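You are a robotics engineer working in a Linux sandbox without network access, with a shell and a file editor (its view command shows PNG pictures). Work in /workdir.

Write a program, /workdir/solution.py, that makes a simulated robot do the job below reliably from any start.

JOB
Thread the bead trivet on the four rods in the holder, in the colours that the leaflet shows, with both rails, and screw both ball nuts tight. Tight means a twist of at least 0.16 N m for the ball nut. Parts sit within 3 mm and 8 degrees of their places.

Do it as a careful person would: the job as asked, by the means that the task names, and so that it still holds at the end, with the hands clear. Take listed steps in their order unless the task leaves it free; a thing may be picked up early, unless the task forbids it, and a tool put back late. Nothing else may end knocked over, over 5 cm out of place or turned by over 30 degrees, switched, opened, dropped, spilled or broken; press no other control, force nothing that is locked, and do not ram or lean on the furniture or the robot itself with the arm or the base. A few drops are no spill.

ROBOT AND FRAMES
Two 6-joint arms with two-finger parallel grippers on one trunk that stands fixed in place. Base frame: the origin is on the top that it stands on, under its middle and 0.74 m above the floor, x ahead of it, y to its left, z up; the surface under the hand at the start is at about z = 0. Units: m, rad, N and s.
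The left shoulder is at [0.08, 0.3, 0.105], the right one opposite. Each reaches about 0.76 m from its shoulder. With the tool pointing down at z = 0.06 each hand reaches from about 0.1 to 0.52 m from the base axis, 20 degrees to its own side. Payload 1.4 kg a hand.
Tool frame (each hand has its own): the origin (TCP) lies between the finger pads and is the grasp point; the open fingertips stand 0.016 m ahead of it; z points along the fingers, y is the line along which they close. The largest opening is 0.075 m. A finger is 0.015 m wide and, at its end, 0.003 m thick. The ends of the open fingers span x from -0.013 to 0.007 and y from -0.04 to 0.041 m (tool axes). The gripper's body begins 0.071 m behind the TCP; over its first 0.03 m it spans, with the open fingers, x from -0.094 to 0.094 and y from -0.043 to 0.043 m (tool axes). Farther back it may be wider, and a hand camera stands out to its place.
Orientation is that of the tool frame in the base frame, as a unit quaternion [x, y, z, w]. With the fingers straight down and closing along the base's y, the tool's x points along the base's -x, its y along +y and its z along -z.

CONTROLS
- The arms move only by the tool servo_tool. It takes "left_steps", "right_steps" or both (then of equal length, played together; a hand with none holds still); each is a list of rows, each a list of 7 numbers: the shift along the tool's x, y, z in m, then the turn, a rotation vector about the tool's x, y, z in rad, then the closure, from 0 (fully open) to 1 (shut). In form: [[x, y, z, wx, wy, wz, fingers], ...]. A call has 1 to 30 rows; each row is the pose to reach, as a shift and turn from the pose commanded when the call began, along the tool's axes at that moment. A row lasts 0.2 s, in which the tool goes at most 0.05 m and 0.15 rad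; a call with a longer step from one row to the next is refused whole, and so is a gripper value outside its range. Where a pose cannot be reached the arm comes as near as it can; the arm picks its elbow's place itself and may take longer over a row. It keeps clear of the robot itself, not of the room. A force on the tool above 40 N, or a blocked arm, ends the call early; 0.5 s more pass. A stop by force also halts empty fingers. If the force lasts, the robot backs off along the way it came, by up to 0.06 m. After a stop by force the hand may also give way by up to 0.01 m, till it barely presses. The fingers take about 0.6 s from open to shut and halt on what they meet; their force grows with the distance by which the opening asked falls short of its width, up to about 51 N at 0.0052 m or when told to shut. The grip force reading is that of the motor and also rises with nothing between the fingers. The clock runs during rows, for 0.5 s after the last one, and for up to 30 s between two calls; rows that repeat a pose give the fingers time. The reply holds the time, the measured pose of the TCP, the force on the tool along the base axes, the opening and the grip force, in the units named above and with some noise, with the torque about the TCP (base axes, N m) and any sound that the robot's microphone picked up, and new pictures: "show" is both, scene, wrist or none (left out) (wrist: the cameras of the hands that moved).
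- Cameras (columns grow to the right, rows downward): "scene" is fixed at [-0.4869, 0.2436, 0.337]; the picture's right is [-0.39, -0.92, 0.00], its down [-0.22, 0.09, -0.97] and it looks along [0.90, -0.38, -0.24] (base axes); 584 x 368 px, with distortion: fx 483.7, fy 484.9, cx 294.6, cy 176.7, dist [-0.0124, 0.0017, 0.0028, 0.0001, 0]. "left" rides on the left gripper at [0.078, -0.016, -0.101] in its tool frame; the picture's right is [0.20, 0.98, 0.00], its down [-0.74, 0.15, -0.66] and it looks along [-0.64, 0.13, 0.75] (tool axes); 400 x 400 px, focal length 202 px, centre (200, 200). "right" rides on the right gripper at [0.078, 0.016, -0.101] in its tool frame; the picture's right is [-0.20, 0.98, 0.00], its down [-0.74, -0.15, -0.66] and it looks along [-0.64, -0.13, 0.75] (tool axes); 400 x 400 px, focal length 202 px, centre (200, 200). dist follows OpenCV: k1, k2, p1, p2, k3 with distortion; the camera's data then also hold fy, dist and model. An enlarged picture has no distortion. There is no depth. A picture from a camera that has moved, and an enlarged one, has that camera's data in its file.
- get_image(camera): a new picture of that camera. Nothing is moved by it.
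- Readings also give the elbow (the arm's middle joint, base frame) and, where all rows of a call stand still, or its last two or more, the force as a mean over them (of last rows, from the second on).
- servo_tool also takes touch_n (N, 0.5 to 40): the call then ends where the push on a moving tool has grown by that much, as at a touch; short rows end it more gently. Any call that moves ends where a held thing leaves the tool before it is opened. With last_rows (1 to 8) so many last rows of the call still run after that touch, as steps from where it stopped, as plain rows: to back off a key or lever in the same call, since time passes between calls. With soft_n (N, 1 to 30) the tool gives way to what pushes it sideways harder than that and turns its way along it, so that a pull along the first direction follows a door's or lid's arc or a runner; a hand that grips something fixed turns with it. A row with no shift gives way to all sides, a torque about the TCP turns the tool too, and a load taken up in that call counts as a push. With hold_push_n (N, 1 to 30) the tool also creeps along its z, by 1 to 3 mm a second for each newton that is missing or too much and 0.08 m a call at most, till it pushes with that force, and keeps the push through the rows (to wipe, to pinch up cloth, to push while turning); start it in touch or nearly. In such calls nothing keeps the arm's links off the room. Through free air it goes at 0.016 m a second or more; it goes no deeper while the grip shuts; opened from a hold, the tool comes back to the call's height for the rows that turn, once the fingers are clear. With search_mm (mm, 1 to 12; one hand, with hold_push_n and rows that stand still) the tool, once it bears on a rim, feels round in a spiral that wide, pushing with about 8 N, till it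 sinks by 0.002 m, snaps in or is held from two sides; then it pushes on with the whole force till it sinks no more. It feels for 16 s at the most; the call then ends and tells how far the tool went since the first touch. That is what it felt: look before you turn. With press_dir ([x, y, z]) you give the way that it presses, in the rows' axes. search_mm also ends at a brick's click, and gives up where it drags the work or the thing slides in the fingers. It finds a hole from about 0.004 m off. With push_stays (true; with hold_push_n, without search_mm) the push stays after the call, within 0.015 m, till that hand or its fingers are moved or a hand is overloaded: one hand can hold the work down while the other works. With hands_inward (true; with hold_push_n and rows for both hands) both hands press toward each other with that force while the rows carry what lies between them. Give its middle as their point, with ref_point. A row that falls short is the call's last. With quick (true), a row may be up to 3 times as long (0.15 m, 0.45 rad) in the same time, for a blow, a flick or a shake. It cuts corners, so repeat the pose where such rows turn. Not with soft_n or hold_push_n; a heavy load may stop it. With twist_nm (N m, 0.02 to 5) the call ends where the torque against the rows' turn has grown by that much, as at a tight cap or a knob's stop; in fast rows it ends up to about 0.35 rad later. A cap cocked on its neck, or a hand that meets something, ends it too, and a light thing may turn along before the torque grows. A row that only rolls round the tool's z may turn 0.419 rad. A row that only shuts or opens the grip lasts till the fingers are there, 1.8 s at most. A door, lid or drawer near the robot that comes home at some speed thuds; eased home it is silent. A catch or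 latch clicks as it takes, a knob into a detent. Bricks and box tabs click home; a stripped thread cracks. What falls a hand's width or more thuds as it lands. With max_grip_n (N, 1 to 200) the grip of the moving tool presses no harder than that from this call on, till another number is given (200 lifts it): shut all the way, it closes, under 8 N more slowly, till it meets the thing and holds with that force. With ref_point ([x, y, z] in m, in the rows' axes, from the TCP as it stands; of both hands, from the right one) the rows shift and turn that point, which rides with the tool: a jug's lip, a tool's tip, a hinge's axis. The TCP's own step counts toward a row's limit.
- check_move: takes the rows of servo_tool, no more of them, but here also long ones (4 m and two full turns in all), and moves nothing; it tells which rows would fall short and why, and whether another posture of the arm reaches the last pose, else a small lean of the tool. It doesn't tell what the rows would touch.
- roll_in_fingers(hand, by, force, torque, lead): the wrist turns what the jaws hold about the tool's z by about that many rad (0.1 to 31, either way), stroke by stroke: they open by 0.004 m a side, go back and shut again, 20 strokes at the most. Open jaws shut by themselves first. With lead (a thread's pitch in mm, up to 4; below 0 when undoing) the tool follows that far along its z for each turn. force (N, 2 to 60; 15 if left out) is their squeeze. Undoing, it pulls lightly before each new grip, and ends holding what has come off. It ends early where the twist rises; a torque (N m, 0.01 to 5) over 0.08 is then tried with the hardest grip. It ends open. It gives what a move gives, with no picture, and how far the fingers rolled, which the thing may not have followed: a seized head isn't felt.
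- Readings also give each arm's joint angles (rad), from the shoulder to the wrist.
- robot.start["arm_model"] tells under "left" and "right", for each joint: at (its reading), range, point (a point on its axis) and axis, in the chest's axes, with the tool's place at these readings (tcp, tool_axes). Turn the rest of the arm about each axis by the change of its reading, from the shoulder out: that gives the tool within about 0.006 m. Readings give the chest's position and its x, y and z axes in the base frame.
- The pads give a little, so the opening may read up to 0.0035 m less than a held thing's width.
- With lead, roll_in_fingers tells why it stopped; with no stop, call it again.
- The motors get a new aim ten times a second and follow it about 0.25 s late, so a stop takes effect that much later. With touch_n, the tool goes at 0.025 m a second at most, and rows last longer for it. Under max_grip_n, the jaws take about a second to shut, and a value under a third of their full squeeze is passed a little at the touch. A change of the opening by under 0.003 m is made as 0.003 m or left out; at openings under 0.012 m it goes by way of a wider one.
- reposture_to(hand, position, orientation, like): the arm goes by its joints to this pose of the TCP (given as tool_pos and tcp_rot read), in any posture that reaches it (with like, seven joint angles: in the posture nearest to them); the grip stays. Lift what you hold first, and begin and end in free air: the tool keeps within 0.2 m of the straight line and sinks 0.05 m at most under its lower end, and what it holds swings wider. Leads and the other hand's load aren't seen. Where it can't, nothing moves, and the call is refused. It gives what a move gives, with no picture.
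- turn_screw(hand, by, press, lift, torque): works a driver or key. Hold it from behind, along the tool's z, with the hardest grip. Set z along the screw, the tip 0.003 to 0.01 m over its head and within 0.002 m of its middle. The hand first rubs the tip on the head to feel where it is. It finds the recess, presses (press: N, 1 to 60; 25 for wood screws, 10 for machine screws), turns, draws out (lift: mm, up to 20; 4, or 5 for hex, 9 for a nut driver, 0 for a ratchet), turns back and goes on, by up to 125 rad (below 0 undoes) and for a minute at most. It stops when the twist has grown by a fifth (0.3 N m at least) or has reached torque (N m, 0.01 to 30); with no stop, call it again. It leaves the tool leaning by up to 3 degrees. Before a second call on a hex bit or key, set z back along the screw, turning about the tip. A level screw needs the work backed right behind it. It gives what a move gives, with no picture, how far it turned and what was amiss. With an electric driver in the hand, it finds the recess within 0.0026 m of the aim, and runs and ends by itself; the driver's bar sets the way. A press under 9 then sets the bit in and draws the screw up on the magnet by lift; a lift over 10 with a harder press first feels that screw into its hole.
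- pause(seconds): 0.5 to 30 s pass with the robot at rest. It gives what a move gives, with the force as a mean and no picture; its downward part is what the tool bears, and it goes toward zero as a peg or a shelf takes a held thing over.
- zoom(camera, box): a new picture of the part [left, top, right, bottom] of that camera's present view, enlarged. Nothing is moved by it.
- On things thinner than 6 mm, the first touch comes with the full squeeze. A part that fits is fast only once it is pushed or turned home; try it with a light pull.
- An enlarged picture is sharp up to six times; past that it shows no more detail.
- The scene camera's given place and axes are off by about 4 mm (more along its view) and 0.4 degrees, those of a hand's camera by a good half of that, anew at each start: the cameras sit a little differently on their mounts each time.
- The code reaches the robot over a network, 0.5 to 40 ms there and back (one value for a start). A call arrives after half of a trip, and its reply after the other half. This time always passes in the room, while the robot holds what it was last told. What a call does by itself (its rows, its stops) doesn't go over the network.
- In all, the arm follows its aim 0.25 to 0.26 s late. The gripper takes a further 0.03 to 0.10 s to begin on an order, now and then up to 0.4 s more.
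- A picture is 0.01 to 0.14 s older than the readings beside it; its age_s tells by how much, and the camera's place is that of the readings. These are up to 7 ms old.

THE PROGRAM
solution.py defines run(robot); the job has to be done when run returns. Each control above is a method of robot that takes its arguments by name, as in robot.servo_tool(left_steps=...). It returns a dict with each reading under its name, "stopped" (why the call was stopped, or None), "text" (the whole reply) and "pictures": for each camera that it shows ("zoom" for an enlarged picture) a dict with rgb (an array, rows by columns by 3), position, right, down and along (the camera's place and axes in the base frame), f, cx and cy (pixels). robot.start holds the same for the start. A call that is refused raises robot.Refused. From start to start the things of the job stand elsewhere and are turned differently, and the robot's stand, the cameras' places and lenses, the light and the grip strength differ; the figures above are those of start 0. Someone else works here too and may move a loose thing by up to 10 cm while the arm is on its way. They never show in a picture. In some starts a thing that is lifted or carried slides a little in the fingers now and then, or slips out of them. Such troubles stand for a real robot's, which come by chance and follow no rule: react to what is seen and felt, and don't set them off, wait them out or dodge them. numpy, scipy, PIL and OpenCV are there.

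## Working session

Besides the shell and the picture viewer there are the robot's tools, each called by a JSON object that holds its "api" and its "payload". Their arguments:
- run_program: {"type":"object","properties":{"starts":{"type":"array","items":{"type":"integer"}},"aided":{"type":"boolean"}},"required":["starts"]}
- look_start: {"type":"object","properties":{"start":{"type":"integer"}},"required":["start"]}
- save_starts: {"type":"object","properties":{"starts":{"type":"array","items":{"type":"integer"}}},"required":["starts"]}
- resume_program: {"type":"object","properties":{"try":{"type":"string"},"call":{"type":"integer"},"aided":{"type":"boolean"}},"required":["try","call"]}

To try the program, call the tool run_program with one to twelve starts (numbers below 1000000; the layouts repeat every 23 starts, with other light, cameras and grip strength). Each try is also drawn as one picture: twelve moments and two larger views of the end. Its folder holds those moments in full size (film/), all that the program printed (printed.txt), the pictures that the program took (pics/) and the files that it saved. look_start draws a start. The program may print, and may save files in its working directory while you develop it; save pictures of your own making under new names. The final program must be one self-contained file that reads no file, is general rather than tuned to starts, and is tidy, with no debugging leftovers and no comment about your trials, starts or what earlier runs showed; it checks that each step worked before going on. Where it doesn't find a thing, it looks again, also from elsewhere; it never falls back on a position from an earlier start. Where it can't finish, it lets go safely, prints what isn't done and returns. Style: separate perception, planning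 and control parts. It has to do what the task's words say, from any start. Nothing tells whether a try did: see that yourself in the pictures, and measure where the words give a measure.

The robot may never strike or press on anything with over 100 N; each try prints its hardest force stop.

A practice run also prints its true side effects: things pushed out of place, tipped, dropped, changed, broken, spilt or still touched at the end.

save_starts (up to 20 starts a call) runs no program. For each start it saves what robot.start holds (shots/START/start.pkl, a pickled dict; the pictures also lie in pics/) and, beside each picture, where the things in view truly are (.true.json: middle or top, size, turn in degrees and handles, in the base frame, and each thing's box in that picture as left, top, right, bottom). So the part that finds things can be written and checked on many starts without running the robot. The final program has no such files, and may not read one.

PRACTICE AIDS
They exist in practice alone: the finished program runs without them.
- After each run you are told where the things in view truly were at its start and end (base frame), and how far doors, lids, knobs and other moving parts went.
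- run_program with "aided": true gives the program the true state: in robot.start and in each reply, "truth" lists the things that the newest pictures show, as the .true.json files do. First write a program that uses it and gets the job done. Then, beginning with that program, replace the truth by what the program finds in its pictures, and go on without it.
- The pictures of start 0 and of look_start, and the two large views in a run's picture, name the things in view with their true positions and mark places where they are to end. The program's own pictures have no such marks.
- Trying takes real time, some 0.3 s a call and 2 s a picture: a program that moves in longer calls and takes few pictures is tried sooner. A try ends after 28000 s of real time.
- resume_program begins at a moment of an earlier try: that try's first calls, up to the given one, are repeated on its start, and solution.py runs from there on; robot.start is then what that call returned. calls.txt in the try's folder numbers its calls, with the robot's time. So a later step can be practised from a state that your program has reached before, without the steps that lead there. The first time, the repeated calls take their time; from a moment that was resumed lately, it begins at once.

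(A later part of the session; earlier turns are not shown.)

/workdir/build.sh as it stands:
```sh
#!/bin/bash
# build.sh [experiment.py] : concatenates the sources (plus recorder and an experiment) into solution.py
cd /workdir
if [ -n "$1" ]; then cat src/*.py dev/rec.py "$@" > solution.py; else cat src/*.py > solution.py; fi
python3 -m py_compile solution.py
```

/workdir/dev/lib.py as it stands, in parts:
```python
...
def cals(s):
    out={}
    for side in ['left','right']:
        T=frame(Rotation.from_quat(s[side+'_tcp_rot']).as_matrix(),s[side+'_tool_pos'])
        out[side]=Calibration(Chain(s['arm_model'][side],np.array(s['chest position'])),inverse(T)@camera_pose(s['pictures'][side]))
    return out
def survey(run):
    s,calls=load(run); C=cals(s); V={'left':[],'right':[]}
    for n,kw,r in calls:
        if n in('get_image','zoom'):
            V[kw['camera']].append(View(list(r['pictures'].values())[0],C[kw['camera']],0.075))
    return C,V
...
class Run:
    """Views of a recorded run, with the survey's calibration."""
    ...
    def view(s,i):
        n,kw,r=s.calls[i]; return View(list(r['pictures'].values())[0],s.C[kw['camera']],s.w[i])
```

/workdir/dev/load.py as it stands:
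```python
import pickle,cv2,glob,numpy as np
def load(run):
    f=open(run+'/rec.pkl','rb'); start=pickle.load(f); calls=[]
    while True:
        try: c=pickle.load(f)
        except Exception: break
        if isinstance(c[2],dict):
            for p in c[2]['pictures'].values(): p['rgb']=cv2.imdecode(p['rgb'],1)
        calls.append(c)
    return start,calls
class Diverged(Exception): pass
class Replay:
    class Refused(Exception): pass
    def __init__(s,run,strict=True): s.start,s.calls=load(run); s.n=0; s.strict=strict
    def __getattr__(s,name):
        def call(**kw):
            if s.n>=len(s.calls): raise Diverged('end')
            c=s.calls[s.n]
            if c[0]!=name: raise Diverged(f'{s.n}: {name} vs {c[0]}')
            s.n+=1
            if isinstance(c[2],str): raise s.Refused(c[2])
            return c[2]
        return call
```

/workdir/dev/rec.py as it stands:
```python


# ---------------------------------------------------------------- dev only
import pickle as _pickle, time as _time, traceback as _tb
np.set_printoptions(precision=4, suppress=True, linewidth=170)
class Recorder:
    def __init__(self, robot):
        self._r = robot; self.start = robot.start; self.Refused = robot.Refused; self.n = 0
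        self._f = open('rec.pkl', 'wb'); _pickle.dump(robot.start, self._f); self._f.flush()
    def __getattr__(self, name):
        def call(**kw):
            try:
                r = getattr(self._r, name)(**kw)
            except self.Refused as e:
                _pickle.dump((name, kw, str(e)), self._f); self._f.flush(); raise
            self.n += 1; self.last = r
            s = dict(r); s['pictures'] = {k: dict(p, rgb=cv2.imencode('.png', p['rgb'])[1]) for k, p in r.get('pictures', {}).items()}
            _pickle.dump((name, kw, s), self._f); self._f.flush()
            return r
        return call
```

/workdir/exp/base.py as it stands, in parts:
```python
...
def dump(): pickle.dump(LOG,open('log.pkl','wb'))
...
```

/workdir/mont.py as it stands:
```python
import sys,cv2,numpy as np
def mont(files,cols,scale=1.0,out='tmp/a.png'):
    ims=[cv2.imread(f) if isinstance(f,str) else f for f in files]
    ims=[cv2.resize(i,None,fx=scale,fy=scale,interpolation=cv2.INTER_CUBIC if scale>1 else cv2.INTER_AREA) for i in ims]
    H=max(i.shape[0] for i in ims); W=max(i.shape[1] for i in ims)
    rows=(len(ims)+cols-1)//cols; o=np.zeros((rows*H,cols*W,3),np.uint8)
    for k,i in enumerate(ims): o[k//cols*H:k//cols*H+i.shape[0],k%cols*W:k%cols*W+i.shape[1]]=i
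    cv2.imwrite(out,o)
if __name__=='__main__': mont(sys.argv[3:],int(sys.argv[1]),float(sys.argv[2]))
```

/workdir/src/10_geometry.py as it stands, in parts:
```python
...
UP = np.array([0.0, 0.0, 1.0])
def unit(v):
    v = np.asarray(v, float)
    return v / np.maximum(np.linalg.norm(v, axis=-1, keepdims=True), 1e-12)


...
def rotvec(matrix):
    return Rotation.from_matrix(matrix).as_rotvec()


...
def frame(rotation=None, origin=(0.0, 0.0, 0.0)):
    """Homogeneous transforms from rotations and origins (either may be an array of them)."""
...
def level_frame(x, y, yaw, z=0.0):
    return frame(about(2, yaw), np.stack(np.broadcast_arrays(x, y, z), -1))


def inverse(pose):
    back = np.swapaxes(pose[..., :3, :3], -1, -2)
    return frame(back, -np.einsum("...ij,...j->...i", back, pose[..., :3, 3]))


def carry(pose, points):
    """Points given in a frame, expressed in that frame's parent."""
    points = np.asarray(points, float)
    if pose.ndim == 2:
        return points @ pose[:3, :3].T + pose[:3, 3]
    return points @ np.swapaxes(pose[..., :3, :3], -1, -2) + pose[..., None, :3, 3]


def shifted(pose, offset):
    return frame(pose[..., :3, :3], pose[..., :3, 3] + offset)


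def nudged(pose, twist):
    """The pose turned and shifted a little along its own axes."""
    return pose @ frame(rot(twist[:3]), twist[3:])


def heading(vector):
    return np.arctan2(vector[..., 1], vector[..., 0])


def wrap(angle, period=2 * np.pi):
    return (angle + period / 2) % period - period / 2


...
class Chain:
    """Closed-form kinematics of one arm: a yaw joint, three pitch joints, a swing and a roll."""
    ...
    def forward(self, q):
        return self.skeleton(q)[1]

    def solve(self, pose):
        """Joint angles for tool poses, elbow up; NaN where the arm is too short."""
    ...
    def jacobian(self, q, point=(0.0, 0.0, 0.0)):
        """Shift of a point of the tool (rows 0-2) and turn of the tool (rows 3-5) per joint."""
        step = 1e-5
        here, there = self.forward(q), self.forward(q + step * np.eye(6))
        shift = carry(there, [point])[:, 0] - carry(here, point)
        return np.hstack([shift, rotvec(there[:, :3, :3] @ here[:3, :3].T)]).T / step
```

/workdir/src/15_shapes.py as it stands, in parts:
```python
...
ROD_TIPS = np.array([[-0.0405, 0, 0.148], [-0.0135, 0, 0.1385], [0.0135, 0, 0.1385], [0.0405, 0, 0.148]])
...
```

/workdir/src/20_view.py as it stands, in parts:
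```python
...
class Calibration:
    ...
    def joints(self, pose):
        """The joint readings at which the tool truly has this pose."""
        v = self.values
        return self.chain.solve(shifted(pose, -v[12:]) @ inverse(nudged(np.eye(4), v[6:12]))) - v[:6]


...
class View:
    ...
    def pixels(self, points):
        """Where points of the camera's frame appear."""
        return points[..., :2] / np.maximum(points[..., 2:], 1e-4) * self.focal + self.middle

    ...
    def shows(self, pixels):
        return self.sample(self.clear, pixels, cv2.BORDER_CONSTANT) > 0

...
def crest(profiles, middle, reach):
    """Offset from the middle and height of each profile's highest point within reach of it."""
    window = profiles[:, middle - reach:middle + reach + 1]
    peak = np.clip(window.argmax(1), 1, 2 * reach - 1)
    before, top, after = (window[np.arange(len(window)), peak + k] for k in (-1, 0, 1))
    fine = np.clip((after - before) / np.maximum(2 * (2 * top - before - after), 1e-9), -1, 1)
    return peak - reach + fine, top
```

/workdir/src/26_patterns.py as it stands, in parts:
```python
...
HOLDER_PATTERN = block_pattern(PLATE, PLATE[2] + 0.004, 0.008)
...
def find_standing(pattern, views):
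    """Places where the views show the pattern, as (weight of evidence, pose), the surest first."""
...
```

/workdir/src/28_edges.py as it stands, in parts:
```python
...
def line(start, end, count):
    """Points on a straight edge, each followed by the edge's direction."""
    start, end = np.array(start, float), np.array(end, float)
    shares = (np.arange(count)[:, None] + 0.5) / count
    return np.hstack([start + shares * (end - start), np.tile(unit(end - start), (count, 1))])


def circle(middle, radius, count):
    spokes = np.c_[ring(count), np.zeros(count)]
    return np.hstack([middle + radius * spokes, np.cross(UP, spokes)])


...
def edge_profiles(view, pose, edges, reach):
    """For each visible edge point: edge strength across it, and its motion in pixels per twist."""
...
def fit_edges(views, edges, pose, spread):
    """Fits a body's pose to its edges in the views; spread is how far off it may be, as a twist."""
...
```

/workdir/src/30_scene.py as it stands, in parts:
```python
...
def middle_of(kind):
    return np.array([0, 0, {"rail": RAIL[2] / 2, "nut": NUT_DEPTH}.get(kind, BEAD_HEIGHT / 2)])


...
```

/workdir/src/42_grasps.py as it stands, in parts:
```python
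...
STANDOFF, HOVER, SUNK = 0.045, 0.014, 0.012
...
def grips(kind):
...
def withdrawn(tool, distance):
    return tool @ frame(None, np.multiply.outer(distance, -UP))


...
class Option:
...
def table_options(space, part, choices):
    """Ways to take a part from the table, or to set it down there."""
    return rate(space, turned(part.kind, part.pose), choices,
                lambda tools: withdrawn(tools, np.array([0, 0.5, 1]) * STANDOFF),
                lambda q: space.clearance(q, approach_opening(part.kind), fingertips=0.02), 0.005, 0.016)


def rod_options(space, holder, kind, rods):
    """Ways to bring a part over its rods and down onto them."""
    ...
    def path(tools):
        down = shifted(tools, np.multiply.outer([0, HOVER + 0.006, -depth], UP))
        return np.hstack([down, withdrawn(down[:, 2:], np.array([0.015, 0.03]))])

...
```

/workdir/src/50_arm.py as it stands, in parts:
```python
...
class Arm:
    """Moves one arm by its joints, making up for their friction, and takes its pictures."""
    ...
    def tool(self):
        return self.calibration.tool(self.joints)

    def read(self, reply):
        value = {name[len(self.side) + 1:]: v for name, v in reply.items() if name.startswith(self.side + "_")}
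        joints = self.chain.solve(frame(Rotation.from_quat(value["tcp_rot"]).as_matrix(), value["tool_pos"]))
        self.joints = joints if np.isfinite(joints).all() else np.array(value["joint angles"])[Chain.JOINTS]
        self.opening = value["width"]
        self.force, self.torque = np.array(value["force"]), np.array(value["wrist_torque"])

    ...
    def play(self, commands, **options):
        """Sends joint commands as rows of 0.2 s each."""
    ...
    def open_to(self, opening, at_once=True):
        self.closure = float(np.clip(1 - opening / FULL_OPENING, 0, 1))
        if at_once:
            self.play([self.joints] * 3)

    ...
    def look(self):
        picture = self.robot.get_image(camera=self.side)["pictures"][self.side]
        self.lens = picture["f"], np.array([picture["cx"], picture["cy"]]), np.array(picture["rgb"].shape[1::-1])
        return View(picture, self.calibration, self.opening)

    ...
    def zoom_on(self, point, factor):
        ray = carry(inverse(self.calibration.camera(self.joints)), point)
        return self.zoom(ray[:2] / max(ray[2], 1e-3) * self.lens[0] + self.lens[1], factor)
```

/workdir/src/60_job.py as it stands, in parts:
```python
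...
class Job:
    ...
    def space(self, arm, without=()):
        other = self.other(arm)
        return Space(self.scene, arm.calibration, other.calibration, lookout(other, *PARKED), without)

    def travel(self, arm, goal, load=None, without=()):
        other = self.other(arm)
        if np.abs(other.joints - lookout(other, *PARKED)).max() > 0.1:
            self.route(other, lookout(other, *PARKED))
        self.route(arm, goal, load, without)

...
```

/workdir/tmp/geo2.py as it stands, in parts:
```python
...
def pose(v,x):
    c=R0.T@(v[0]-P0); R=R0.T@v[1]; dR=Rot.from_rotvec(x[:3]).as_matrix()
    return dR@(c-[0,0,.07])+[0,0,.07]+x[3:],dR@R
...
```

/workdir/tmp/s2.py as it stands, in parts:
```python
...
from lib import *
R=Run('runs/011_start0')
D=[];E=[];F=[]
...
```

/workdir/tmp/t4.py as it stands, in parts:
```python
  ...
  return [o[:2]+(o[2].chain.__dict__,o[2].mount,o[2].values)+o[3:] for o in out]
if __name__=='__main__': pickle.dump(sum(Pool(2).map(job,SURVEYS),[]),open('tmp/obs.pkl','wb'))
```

```bash
cd /workdir && export PYTHONPATH=$PYTHONPATH:/workdir && python3 - <<'E'
import re
s=open('src/50_arm.py').read()
old=s[s.index('        joints = self.chain.solve(frame(Rotation'):s.index('        self.opening = value["width"]')]
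new='''        self.joints = self.chain.fuse(np.array(value["joint angles"])[Chain.JOINTS],
                                      frame(Rotation.from_quat(value["tcp_rot"]).as_matrix(), value["tool_pos"]))
'''
s=s.replace(old,new); open('src/50_arm.py','w').write(s)
s=open('src/10_geometry.py').read()
s+='''
    def fuse(self, q, pose):
        """The joint angles that agree best with both the joints' and the tool's readings."""
        error = gap_between(self.forward(q), pose)
        weights = np.repeat([8.0, 1.0], 3)
        design = np.vstack([self.jacobian(q) * weights[:, None], np.eye(6)])
        return q + np.linalg.lstsq(design, np.r_[error * weights, np.zeros(6)], rcond=None)[0]
'''
s=s.replace('''def heading(vector):''','''def gap_between(pose, goal, point=(0.0, 0.0, 0.0)):
    """The shift of a point and the turn, both in the parent's axes, that lead from a pose to a goal."""
    return np.r_[carry(goal, point) - carry(pose, point), rotvec(goal[:3, :3] @ pose[:3, :3].T)]


def heading(vector):''')
open('src/10_geometry.py','w').write(s)
E
cat > exp/f2.py <<'E'


def run(robot):
    robot=Recorder(robot); t=_time.time()
    import os
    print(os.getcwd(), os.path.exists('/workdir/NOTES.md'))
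    job=Job(robot); job.survey(); H=job.scene.holder; print(H[:3,3],_time.time()-t)
    for arm in job.arms[::-1]:
        arm.open_to(0.025,False)
        opts=[o for o in rod_options(job.space(arm),H,'pink',[0]) if o.grip is grips('pink')[5 if arm.side=='right' else 7]]
        yaws=np.array([heading(o.tool[:3,2]) for o in opts]); print(arm.side,np.degrees(np.sort(yaws)).round())
        best=min(opts,key=lambda o:o.cost)
        opts.sort(key=lambda o:wrap(heading(o.tool[:3,2])-heading(best.tool[:3,2])))
        for o in [opts[0],opts[len(opts)//2],opts[-1]]:
            job.travel(arm,arm.calibration.joints(shifted(o.tool,UP*HOVER))); print('view',robot.n)
            arm.look()
            for p,f in (([-.05,0,.012],3.5),([.05,0,.012],3.5),([-.025,0,.13],3.5),([.025,0,.13],3.5)):
                arm.zoom_on(carry(H,p),f)
        if arm.side=='right':
            q=arm.calibration.joints(shifted(best.tool,UP*HOVER)); job.travel(arm,q)
            rng=np.random.default_rng(1); pinch=np.array([0,0,.01])
            for name,back,shares in (('fast',.02,[1,1,1,0,0,0]),('ramp',.025,[1,1,1,.6,.3,.1,0,0,0]),('short',.012,[1,1,1,0,0,0,0])):
                print(name,robot.n)
                for k in range(7):
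                    goal=q+rng.normal(0,.002,6)
                    F=Arm.FRICTION*[1,1.1,.45,.6,.8,.8]
                    arm.play([goal+F-s*(back+2*F) for s in shares])
                    print(((arm.joints-goal)*1e3).round(1),(gap_between(arm.chain.forward(goal),arm.chain.forward(arm.joints),pinch)[:3]*1e3).round(2))
                    if name=='ramp': arm.look(); arm.zoom_on(carry(H,[0,0,.12]),2.5)
            print('stroke')
            for k in range(6):
                before=arm.joints; arm.play([arm.command+np.eye(6)[1]*(-1)*.0]*1); 
                arm.play([arm.command+np.eye(6)[1]*.004]*3); print(((arm.joints-before)*1e3).round(1))
                if k==3: break
        for part in [p for p in job.scene.loose if p.kind in('nut','rail')]:
            os_=table_options(job.space(arm,[part]),part,[g for g in grips(part.kind) if g.square][3:])
            if not os_: continue
            o=min(os_,key=lambda o:o.cost)
            if o.cost>2: continue
            arm.open_to(.06,False)
            job.travel(arm,arm.calibration.joints(withdrawn(o.tool,STANDOFF))); print(part.kind,robot.n,part.place)
            arm.look(); arm.zoom_on(part.place+middle_of(part.kind),6 if part.kind=='nut' else 2.2)
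            if part.kind=='rail': arm.zoom_on(part.place+middle_of(part.kind),6)
    print(_time.time()-t)
E
./build.sh exp/f2.py
```

```text
(no output)
```

{"api": "run_program", "payload": {"starts": [2]}}

```text
start 2: the program ran to its end; ended at 166 s after 144 calls; force stops 0; side effects: none; picture: runs/012_start2/film.png
truly, at the start (base frame, m): trivet bead middle [0.34, -0.358, 0.015], turned -91.0 degrees; trivet bead middle [0.288, 0.235, 0.015], turned -84.0 degrees; trivet bead middle [0.353, 0.133, 0.015], turned -84.0 degrees; trivet bead middle [0.342, -0.25, 0.015], turned -91.0 degrees; trivet bead middle [0.342, 0.24, 0.015], turned -84.0 degrees; trivet bead middle [0.283, 0.288, 0.015], turned -84.0 degrees; trivet bead middle [0.299, 0.127, 0.015], turned -84.0 degrees; trivet bead middle [0.287, -0.303, 0.015], turned -91.0 degrees; trivet rail middle [0.492, 0.228, 0.007], turned -84.0 degrees; trivet bead middle [0.339, -0.412, 0.015], turned -91.0 degrees; trivet bead middle [0.294, 0.181, 0.015], turned -84.0 degrees; trivet bead middle [0.336, 0.294, 0.015], turned -84.0 degrees; trivet bead middle [0.341, -0.304, 0.015], turned -91.0 degrees; trivet bead middle [0.285, -0.411, 0.015], turned -91.0 degrees; trivet bead middle [0.288, -0.249, 0.015], turned -91.0 degrees; trivet bead middle [0.286, -0.357, 0.015], turned -91.0 degrees
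truly, at the end (base frame, m): trivet bead middle [0.34, -0.358, 0.015], turned -91.0 degrees; trivet bead middle [0.288, 0.235, 0.015], turned -84.0 degrees; trivet bead middle [0.342, -0.25, 0.015], turned -91.0 degrees; trivet bead middle [0.342, 0.24, 0.015], turned -84.0 degrees; trivet bead middle [0.283, 0.288, 0.015], turned -84.0 degrees; trivet bead middle [0.287, -0.303, 0.015], turned -91.0 degrees; trivet rail middle [0.492, 0.228, 0.007], turned -84.0 degrees; trivet bead middle [0.339, -0.412, 0.015], turned -91.0 degrees; trivet bead middle [0.336, 0.294, 0.015], turned -84.0 degrees; trivet bead middle [0.341, -0.304, 0.015], turned -91.0 degrees; trivet bead middle [0.285, -0.411, 0.015], turned -91.0 degrees; trivet bead middle [0.288, -0.249, 0.015], turned -91.0 degrees; trivet bead middle [0.286, -0.357, 0.015], turned -91.0 degrees; trivet rail middle [0.152, -0.111, 0.007], turned 83.0 degrees; ball nut middle [0.421, -0.252, 0.012], turned 100.0 degrees; ball nut middle [0.423, -0.12, 0.012], turned -156.0 degrees
/workdir/runs/012_start2 True
0.0018627179295499208
[ 0.3492 -0.0782  0.    ] 58.710267066955566
right [-19.  -9.   1.  11.  21.  31.  41.  51.  61.  71.  81.]
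view 43
view 49
view 55
fast 61
[-2.9  3.7  0.2 -4.2  0.2 -1.7] [ 1.64 -0.29 -1.12]
[-5.8  6.   1.4 -5.6 -4.  -3.6] [ 2.01 -0.46 -2.13]
[-3.1  8.6 -5.4 -1.  -1.1 -3.3] [ 2.14  0.08 -1.22]
[-1.7 10.9 -7.4  3.   2.8 -2.3] [ 1.78 -0.32 -1.49]
[-2.9  6.4 -1.2 -2.7 -4.  -1.7] [ 1.33  0.34 -1.6 ]
[-5.3  9.8 -3.1 -3.9 -2.2 -3.4] [ 2.71 -0.2  -2.13]
[-2.7 12.8 -8.7  1.6 -0.4 -1.9] [ 2.3   0.25 -1.7 ]
ramp 68
[-3.5  7.9 -6.3  2.2  0.1 -3.4] [ 1.73 -0.56 -0.85]
[ 0.2  1.5  0.  -6.4 -0.  -2. ] [ 1.49  0.85 -0.31]
[-1.3  6.  -3.4 -0.2 -1.  -1.4] [ 1.11  0.29 -0.96]
[-3.3  4.8  2.  -4.8 -1.8 -2.1] [ 1.42 -0.2  -1.92]
[ 0.2  3.9 -3.6 -3.3  0.9 -3. ] [ 1.69  0.71 -0.14]
[-4.4  7.7 -7.6 -0.9 -4.3 -3.7] [ 2.39  0.37 -0.33]
[-3.9  3.2 -2.5 -3.6 -3.1 -5.5] [ 1.94 -0.03 -0.23]
short 89
[-2.9  8.4 -4.6  1.7 -0.5 -2.2] [ 1.37 -0.35 -1.44]
[-0.1  0.5  4.1  0.6  1.   0.3] [-0.72 -0.63 -1.26]
[-1.7  1.5  1.1 -4.2 -0.8 -1. ] [ 1.06  0.07 -0.64]
[-3.7  7.1 -2.7 -2.5 -1.8 -3.7] [ 1.95 -0.13 -1.46]
[-6.1  9.3 -5.6  3.2 -1.5 -3.5] [ 1.77 -1.2  -1.49]
[-4.1  5.5 -2.9 -1.3 -1.4 -2.7] [ 1.71 -0.44 -0.9 ]
[-4.1 10.  -8.6  2.5  0.1 -4. ] [ 2.28 -0.47 -0.86]
stroke
[ 1.2 -0.1  7.1 -0.2  0.8  1.2]
[ 0.5  4.6  4.4  1.4 -0.9  2.5]
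[ 0.3 -0.3  0.8 -0.8 -0.1  0.2]
[ 0.1  6.4 -0.8  1.2  0.5 -0.2]
rail 105 [ 0.1602 -0.1093  0.    ]
nut 109 [ 0.427  -0.1151  0.    ]
nut 112 [ 0.4298 -0.2492  0.    ]
left [-89. -79. -69. -59. -49. -39. -29.]
view 116
view 122
view 128
rail 134 [0.4944 0.2401 0.    ]
rail 138 [ 0.1602 -0.1093  0.    ]
nut 142 [ 0.427  -0.1151  0.    ]
185.0670359134674
```

```bash
cd /workdir && export PYTHONPATH=$PYTHONPATH:/workdir && cat > tmp/m.py <<'E'
import sys; sys.path.insert(0,'dev')
from lib import *
s,calls=load(sys.argv[1]); ims=[]
for a in sys.argv[4:]:
    rng=range(int(a.split('-')[0]),int(a.split('-')[-1])+1)
    for i in rng:
        if i<len(calls) and isinstance(calls[i][2],dict):
            for p in calls[i][2]['pictures'].values():
                im=p['rgb'][:,:,::-1].copy(); cv2.putText(im,str(i),(5,25),0,.9,(0,0,255),2); ims.append(im)
mont(ims,int(sys.argv[2]),float(sys.argv[3]))
E
python3 tmp/m.py runs/012_start2 4 1 49-53 44-45 105-107 110 113 143
```

```text
(no output)
```

View /workdir/tmp/a.png

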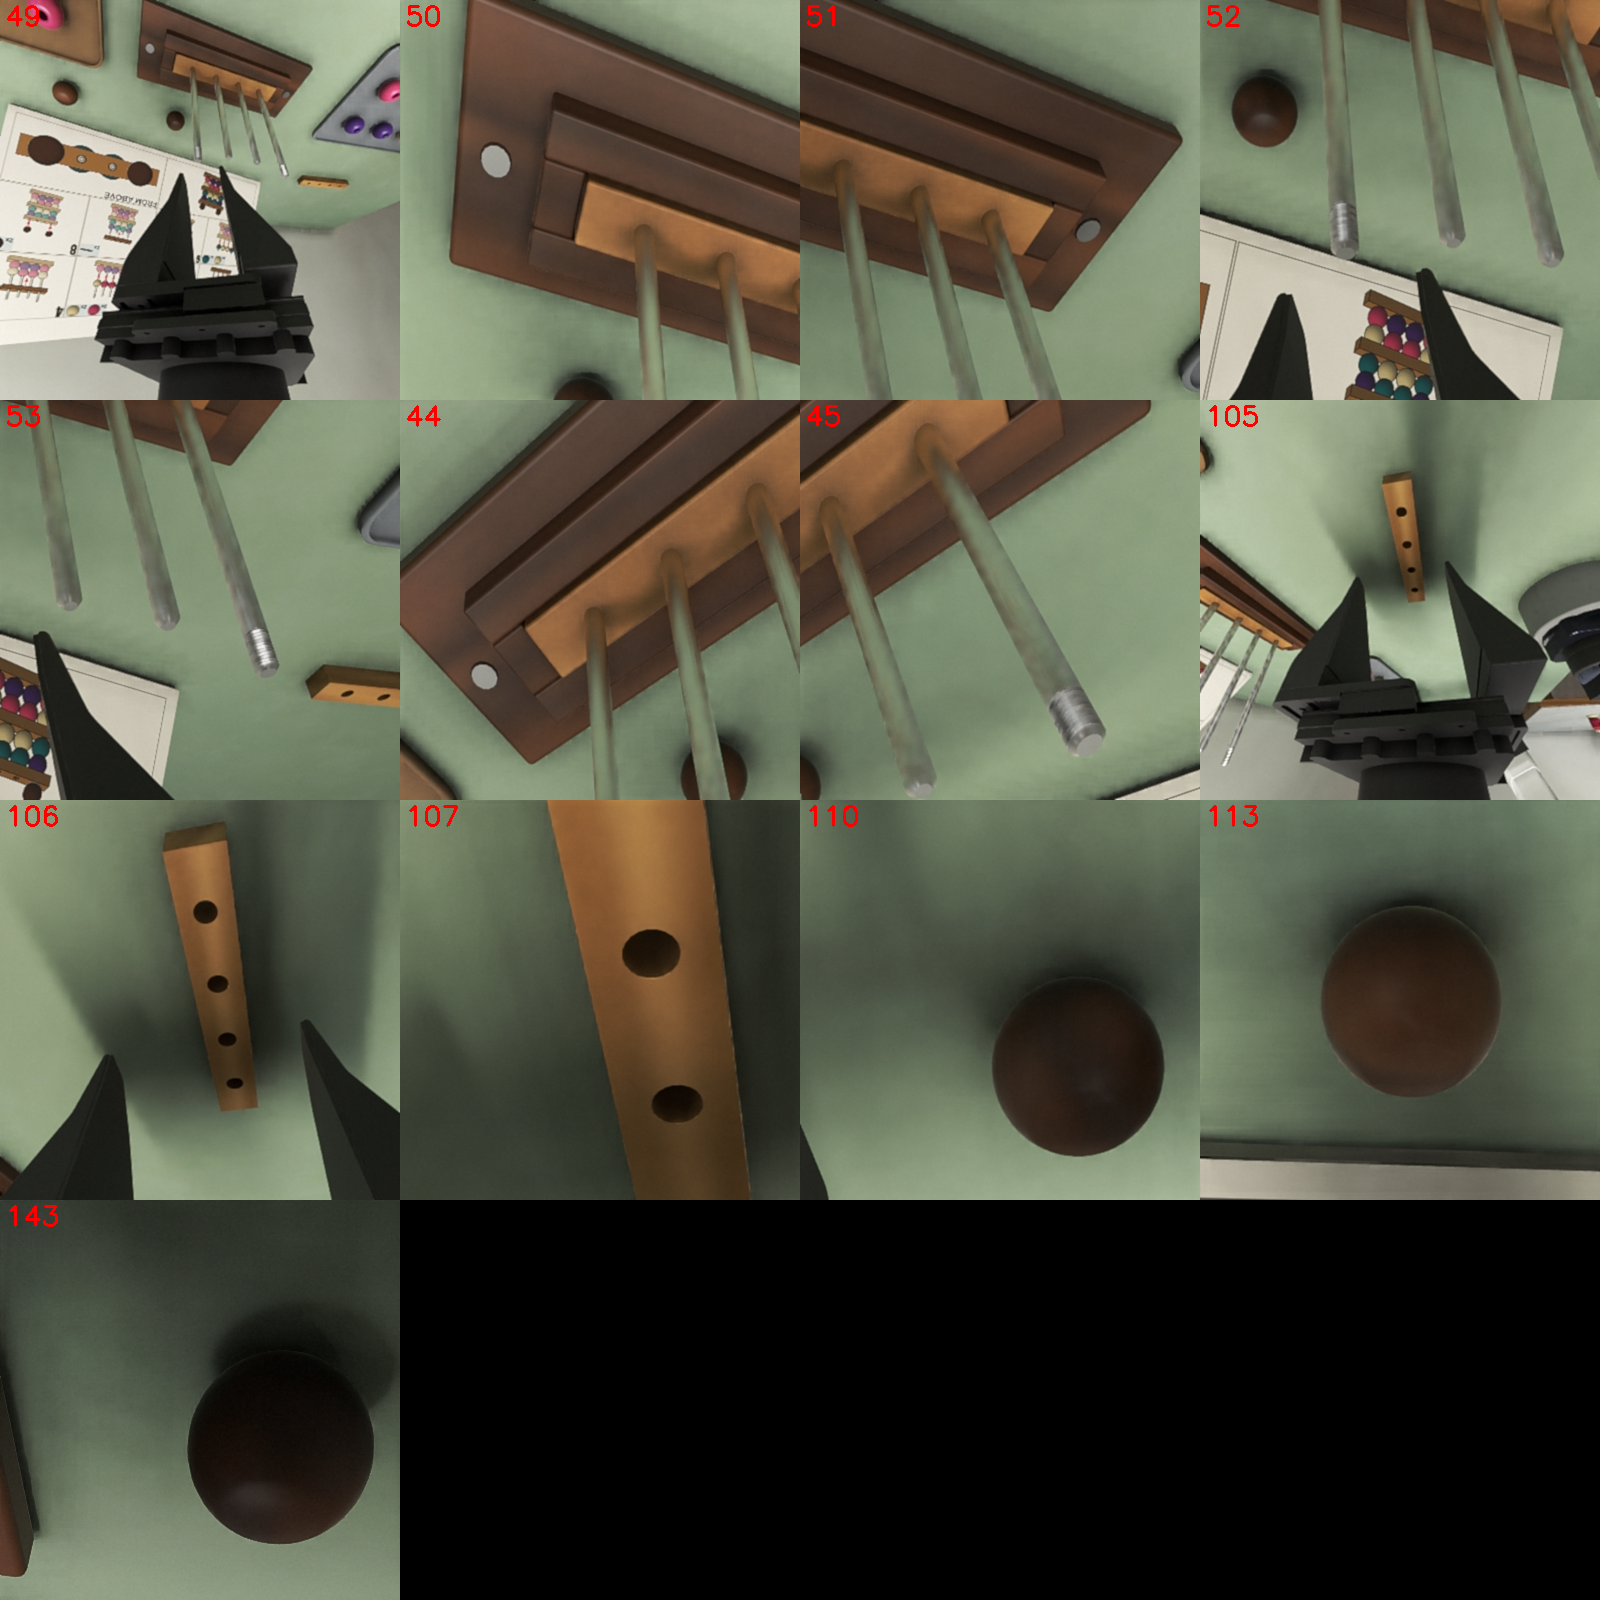

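```bash
cd /workdir && export PYTHONPATH=$PYTHONPATH:/workdir && cat > tmp/bundle.py <<'E'
import sys; sys.path.insert(0,'dev')
from lib import *
P0=dict(pl=95,pw=34,pz=10,fl=95,fw=34,fz=0,sx=85,sz=10.5,sr=4,bl=59,bw=9,bz=24,bx=0,by=0,rr=3,to=148,ti=138.5,tr=1.8,kl=71,kw=19,kz=24,rx=0,ry=0)
def model(p,eye):
    p={k:v/1000 for k,v in p.items()}; G={}
    def rect(l,w,z,name,cond,cx=0,cy=0,n=(20,8)):
        for ax,half,oth in ((1,w,l),(0,l,w)):
            for s in(-1,1):
                if cond(s*eye[ax]>half):
                    a=np.array([cx,cy,z]);a[ax]+=s*half; r=np.zeros(3); r[1-ax]=oth-.003
                    G[name+'xy'[ax]+'-+'[s>0]+('n' if s*eye[ax]>half else 'f')]=line(a-r,a+r,n[1-ax])
    rect(p['pl'],p['pw'],p['pz'],'plate',lambda near:not near)
    rect(p['fl'],p['fw'],p['fz'],'foot',lambda near:near)
    rect(p['bl'],p['bw'],p['bz'],'base',lambda near:True,p['bx'],p['by'],(20,4))
    rect(p['kl'],p['kw'],p['kz'],'sock',lambda near:near,n=(20,6))
    for s in(-1,1): G['screw%d'%s]=circle([s*p['sx'],0,p['sz']],p['sr'],16)
    for k,x in enumerate(ROD_TIPS[:,0]):
        tip=np.array([x+p['rx'],p['ry'],p['to'] if k in(0,3) else p['ti']]); away=unit((tip-eye)*[1,1,0]); side=np.cross(UP,away)
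        for s in(-1,1): G['rod%d%+d'%(k,s)]=line(tip+s*p['rr']*side-[0,0,.003],(tip+s*p['rr']*side)*[1,1,0]+[0,0,.03],30)
        a=np.radians([-40,-20,0,20,40]); sp=np.cos(a)[:,None]*away+np.sin(a)[:,None]*side
        G['tip%d'%k]=np.hstack([tip+p['tr']*sp,np.cross(UP,sp)])
    return G
if __name__=='__main__':
    R=Run('runs/012_start2'); R2=Run('runs/011_start0')
    sets=[([R.view(i+k) for k in range(5)],level_frame(.3492,-.0782,np.radians(90))) for i in (43,49,55,116,122,128)]
    poses=[]
    for vs,H in sets:
        H=find_standing(HOLDER_PATTERN,[vs[0]]); H=H[0][1] if H else poses[-1]
        f=fit_edges(vs[:1],holder_edges,H,[.015,.015,.03,.006,.006,.005]); f=fit_edges(vs,holder_edges,f.pose,[.003,.003,.005,.001,.001,.001]); poses.append(f.pose); print(f.support,f.pose[:3,3],np.degrees(heading(f.pose[:3,0])),carry(inverse(f.pose),vs[0].pose[:3,3]))
    p=dict(P0); keys=list(p); prior=np.array([.01 if k in('rx','ry') else 1.5 for k in keys])
    for it,reach in enumerate((18,15,12,9,7,6,6)):
        A=[];b=[];w=[];names=[]
        for n,((vs,_),H) in enumerate(zip(sets,poses)):
            eye=carry(inverse(H),vs[0].pose[:3,3]); G=model(p,eye); E=np.vstack(list(G.values())); nm=np.concatenate([[k]*len(g) for k,g in G.items()])
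            dE=[np.vstack(list(model({**p,k:p[k]+.01},eye).values())) for k in keys]
            for v in vs[1:]:
                placed=inverse(v.pose)@H; px=v.pixels(carry(placed,E[:,:3])); seen=v.shows(px)&(carry(placed,E[:,:3])[:,2]>.02)
                al=unit(v.pixels(carry(placed,E[:,:3]+1e-4*E[:,3:]))-px); nr=al[:,::-1]*[1,-1]
                st,mo=edge_profiles(v,H,E,8); off,h=crest(st,24,reach); off/=3
                Jp=np.array([((v.pixels(carry(placed,d[:,:3]))-px)*nr).sum(1)[seen]/.01 for d in dE]).T
                J=np.zeros((len(off),len(keys)+6*len(sets))); J[:,:len(keys)]=Jp; J[:,len(keys)+6*n:len(keys)+6*n+6]=mo*1e-3
                A.append(J);b.append(off);w.append(np.minimum(h/2,1)*(abs(off)<(reach-1)/3));names+=[(n,x) for x in nm[seen]]
        A=np.vstack(A);b=np.concatenate(b);w=np.concatenate(w); x=np.zeros(A.shape[1]); Pm=np.r_[1/prior**2,np.full(6*len(sets),1/100)]
        x0=np.r_[[p[k]-P0[k] for k in keys],np.zeros(6*len(sets))]
        for _ in range(8):
            ww=w/(1+((b-A@x)/(reach/12))**2); N=A.T@(A*ww[:,None])+np.diag(Pm); x=np.linalg.solve(N,A.T@(ww*b)-Pm*x0)
        for k,d in zip(keys,x): p[k]+=d
        poses=[nudged(H,x[len(keys)+6*n:len(keys)+6*n+6]*1e-3) for n,H in enumerate(poses)]
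    sd=np.sqrt(np.diag(np.linalg.inv(N)))
    print({k:'%.2f+-%.2f'%(p[k],s) for k,s in zip(keys,sd)})
    res=b-A@x; nm=np.array([x for _,x in names]); sn=np.array([n for n,_ in names])
    for g in sorted(set(nm)):
        print('%-10s'%g,' '.join('%5.2f/%.2f(%.1f)'%(np.median(res[m]),np.median(abs(res[m]-np.median(res[m]))),w[m].mean()) if (m:=(nm==g)&(sn==n)).sum()>2 else ' '*15 for n in range(len(sets))))
    pickle.dump((p,poses),open('tmp/bundle.pkl','wb'))
E
python3 tmp/bundle.py
```

```text
Traceback (most recent call last):
  File "/workdir/tmp/bundle.py", line 28, in <module>
    H=find_standing(HOLDER_PATTERN,[vs[0]]); H=H[0][1] if H else poses[-1]
                                                                 ~~~~~^^^^
IndexError: list index out of range
```

```bash
cd /workdir && export PYTHONPATH=$PYTHONPATH:/workdir && cat >> dev/lib.py <<'E'
    def holder(s,run):
        if not os.path.exists(run+'/holder.pkl'):
            pickle.dump(find_standing(HOLDER_PATTERN,[s.view(i) for i in sorted(s.w)[:24]])[0][1],open(run+'/holder.pkl','wb'))
        return pickle.load(open(run+'/holder.pkl','rb'))
E
sed -i "s/level_frame(.3492,-.0782,np.radians(90))/R.holder('runs\/012_start2')/; s/H=find_standing(HOLDER_PATTERN,\[vs\[0\]\]); H=H\[0\]\[1\] if H else poses\[-1\]/pass/" tmp/bundle.py; python3 tmp/bundle.py
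```

```text
0.7422512234910277 [ 0.3439 -0.0897 -0.0016] 91.05860965246472 [0.0215 0.0974 0.2503]
0.7524071526822559 [ 0.3482 -0.0733 -0.001 ] 90.88481593774894 [-0.0836  0.1096  0.2473]
0.47750362844702465 [ 0.3364 -0.069   0.0065] 90.93573851206372 [-0.1522  0.0325  0.2433]
0.7781350482315113 [ 0.3582 -0.078   0.0039] 90.2469064818375 [0.0809 0.0246 0.2287]
0.7611336032388664 [ 0.3496 -0.0744  0.0041] 90.52787781747368 [0.0518 0.0782 0.2185]
0.8520833333333333 [ 0.3405 -0.0769  0.0019] 90.55448012705604 [0.0023 0.1148 0.2217]
{'pl': '96.29+-0.11', 'pw': '35.31+-0.07', 'pz': '8.48+-0.58', 'fl': '96.23+-0.18', 'fw': '35.35+-0.08', 'fz': '0.95+-0.62', 'sx': '85.25+-0.08', 'sz': '11.04+-0.57', 'sr': '4.07+-0.02', 'bl': '59.91+-0.09', 'bw': '9.14+-0.02', 'bz': '23.34+-0.57', 'bx': '0.06+-0.07', 'by': '-0.02+-0.04', 'rr': '3.04+-0.00', 'to': '149.01+-0.58', 'ti': '139.43+-0.58', 'tr': '1.91+-0.12', 'kl': '72.73+-0.14', 'kw': '21.71+-0.06', 'kz': '22.73+-0.62', 'rx': '-0.00+-0.01', 'ry': '-0.00+-0.01'}
basex+f                    -0.00/0.06(1.0) -0.92/0.75(0.5)                                                
basex-f     0.13/0.03(1.0)                                 -0.25/0.57(0.5)  0.19/0.02(1.0) -0.14/0.01(1.0)
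basex-n                    -0.23/0.09(1.0) -0.20/0.07(1.0)                                                
basey+n    -0.07/0.05(1.0)  0.02/0.07(1.0)  0.12/0.15(1.0) -0.24/0.14(1.0)  0.04/0.07(1.0)  0.36/0.06(1.0)
basey-f    -0.07/0.18(0.7) -0.09/0.24(0.7) -0.07/0.86(0.5) -0.62/1.10(0.4)  0.03/0.35(0.6) -0.02/0.14(0.8)
footx-n                                     0.02/0.01(1.0)                                                
footy+n    -0.08/0.05(1.0) -0.03/0.10(1.0)  0.01/0.06(1.0)                  0.24/0.01(1.0)                
platex+f                   -0.04/0.04(1.0)  0.04/0.06(0.6)                                                
platex-f   -0.15/0.05(1.0)  0.06/0.04(1.0)                  0.14/0.17(0.7)  0.00/0.05(1.0) -0.21/0.03(1.0)
platey+f                                                    0.35/0.10(1.0)                                
platey-f    0.05/0.11(0.8) -0.02/0.11(0.8)  0.23/0.09(0.8) -0.08/0.25(0.5) -0.10/0.21(0.7) -0.17/0.06(0.9)
rod0+1      0.72/0.75(0.7) -0.05/0.25(0.9) -0.24/0.16(1.0)  0.43/0.17(0.9) -0.12/0.17(0.8)  0.13/0.22(0.8)
rod0-1     -0.22/0.26(0.8) -0.14/0.50(0.8)  0.21/0.16(1.0) -0.15/0.14(0.9)  0.04/0.14(1.0) -0.09/0.19(0.9)
rod1+1      0.02/0.68(0.7)  0.17/0.26(0.9) -0.09/0.13(0.9) -0.13/0.18(0.9)  0.04/0.31(0.6)  0.18/0.22(0.9)
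rod1-1      0.21/0.29(0.9) -0.31/0.40(0.9)  0.25/0.12(0.9) -0.03/0.18(0.9) -0.10/0.20(0.9) -0.28/0.24(0.9)
rod2+1      0.01/0.17(0.8) -0.02/0.19(0.9) -0.10/0.13(1.0) -0.31/0.16(1.0)  0.27/0.64(0.6)  0.09/0.11(0.9)
rod2-1      0.02/0.15(0.8) -0.07/0.27(0.9) -0.27/0.14(0.9)  0.25/0.21(1.0)  0.17/0.16(0.9)  0.00/0.12(1.0)
rod3+1      0.12/0.07(0.9) -0.01/0.16(1.0)  0.26/0.10(1.0) -0.01/0.07(1.0)  0.16/0.12(0.9) -0.03/0.07(0.9)
rod3-1     -0.21/0.13(0.9) -0.02/0.27(0.9) -2.01/0.00(0.0)  0.52/0.23(1.0) -0.20/0.13(1.0) -0.03/0.12(0.9)
screw-1    -0.14/0.06(1.0) -0.21/0.08(1.0)  0.01/0.11(1.0)  0.04/0.12(1.0)  0.07/0.08(1.0)  0.06/0.11(1.0)
screw1                     -0.12/0.10(1.0)  0.06/0.16(1.0)                                                
sockx-n                    -0.16/0.12(0.7)  0.20/0.37(0.5)                                                
socky+n     0.75/0.03(0.0)  0.69/0.05(0.0) -0.27/0.57(0.9)  0.05/0.10(1.0)  0.10/0.07(1.0) -0.42/0.07(0.2)
tip0        0.05/0.02(1.0)  0.13/0.35(1.0) -0.01/0.03(1.0) -0.02/0.12(1.0)  0.05/0.38(1.0) -0.13/0.05(1.0)
tip1        0.13/0.01(1.0)  0.04/0.09(1.0)                 -0.19/0.29(1.0) -0.35/0.21(1.0) -0.18/0.18(1.0)
tip2        0.02/0.13(1.0) -0.21/0.12(1.0)                  0.45/0.28(0.9)  0.30/0.22(1.0) -0.24/0.13(1.0)
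tip3       -0.14/0.19(1.0)  0.17/0.03(1.0)                 -0.56/0.48(0.8)  0.06/0.08(1.0)  0.20/0.02(1.0)
```

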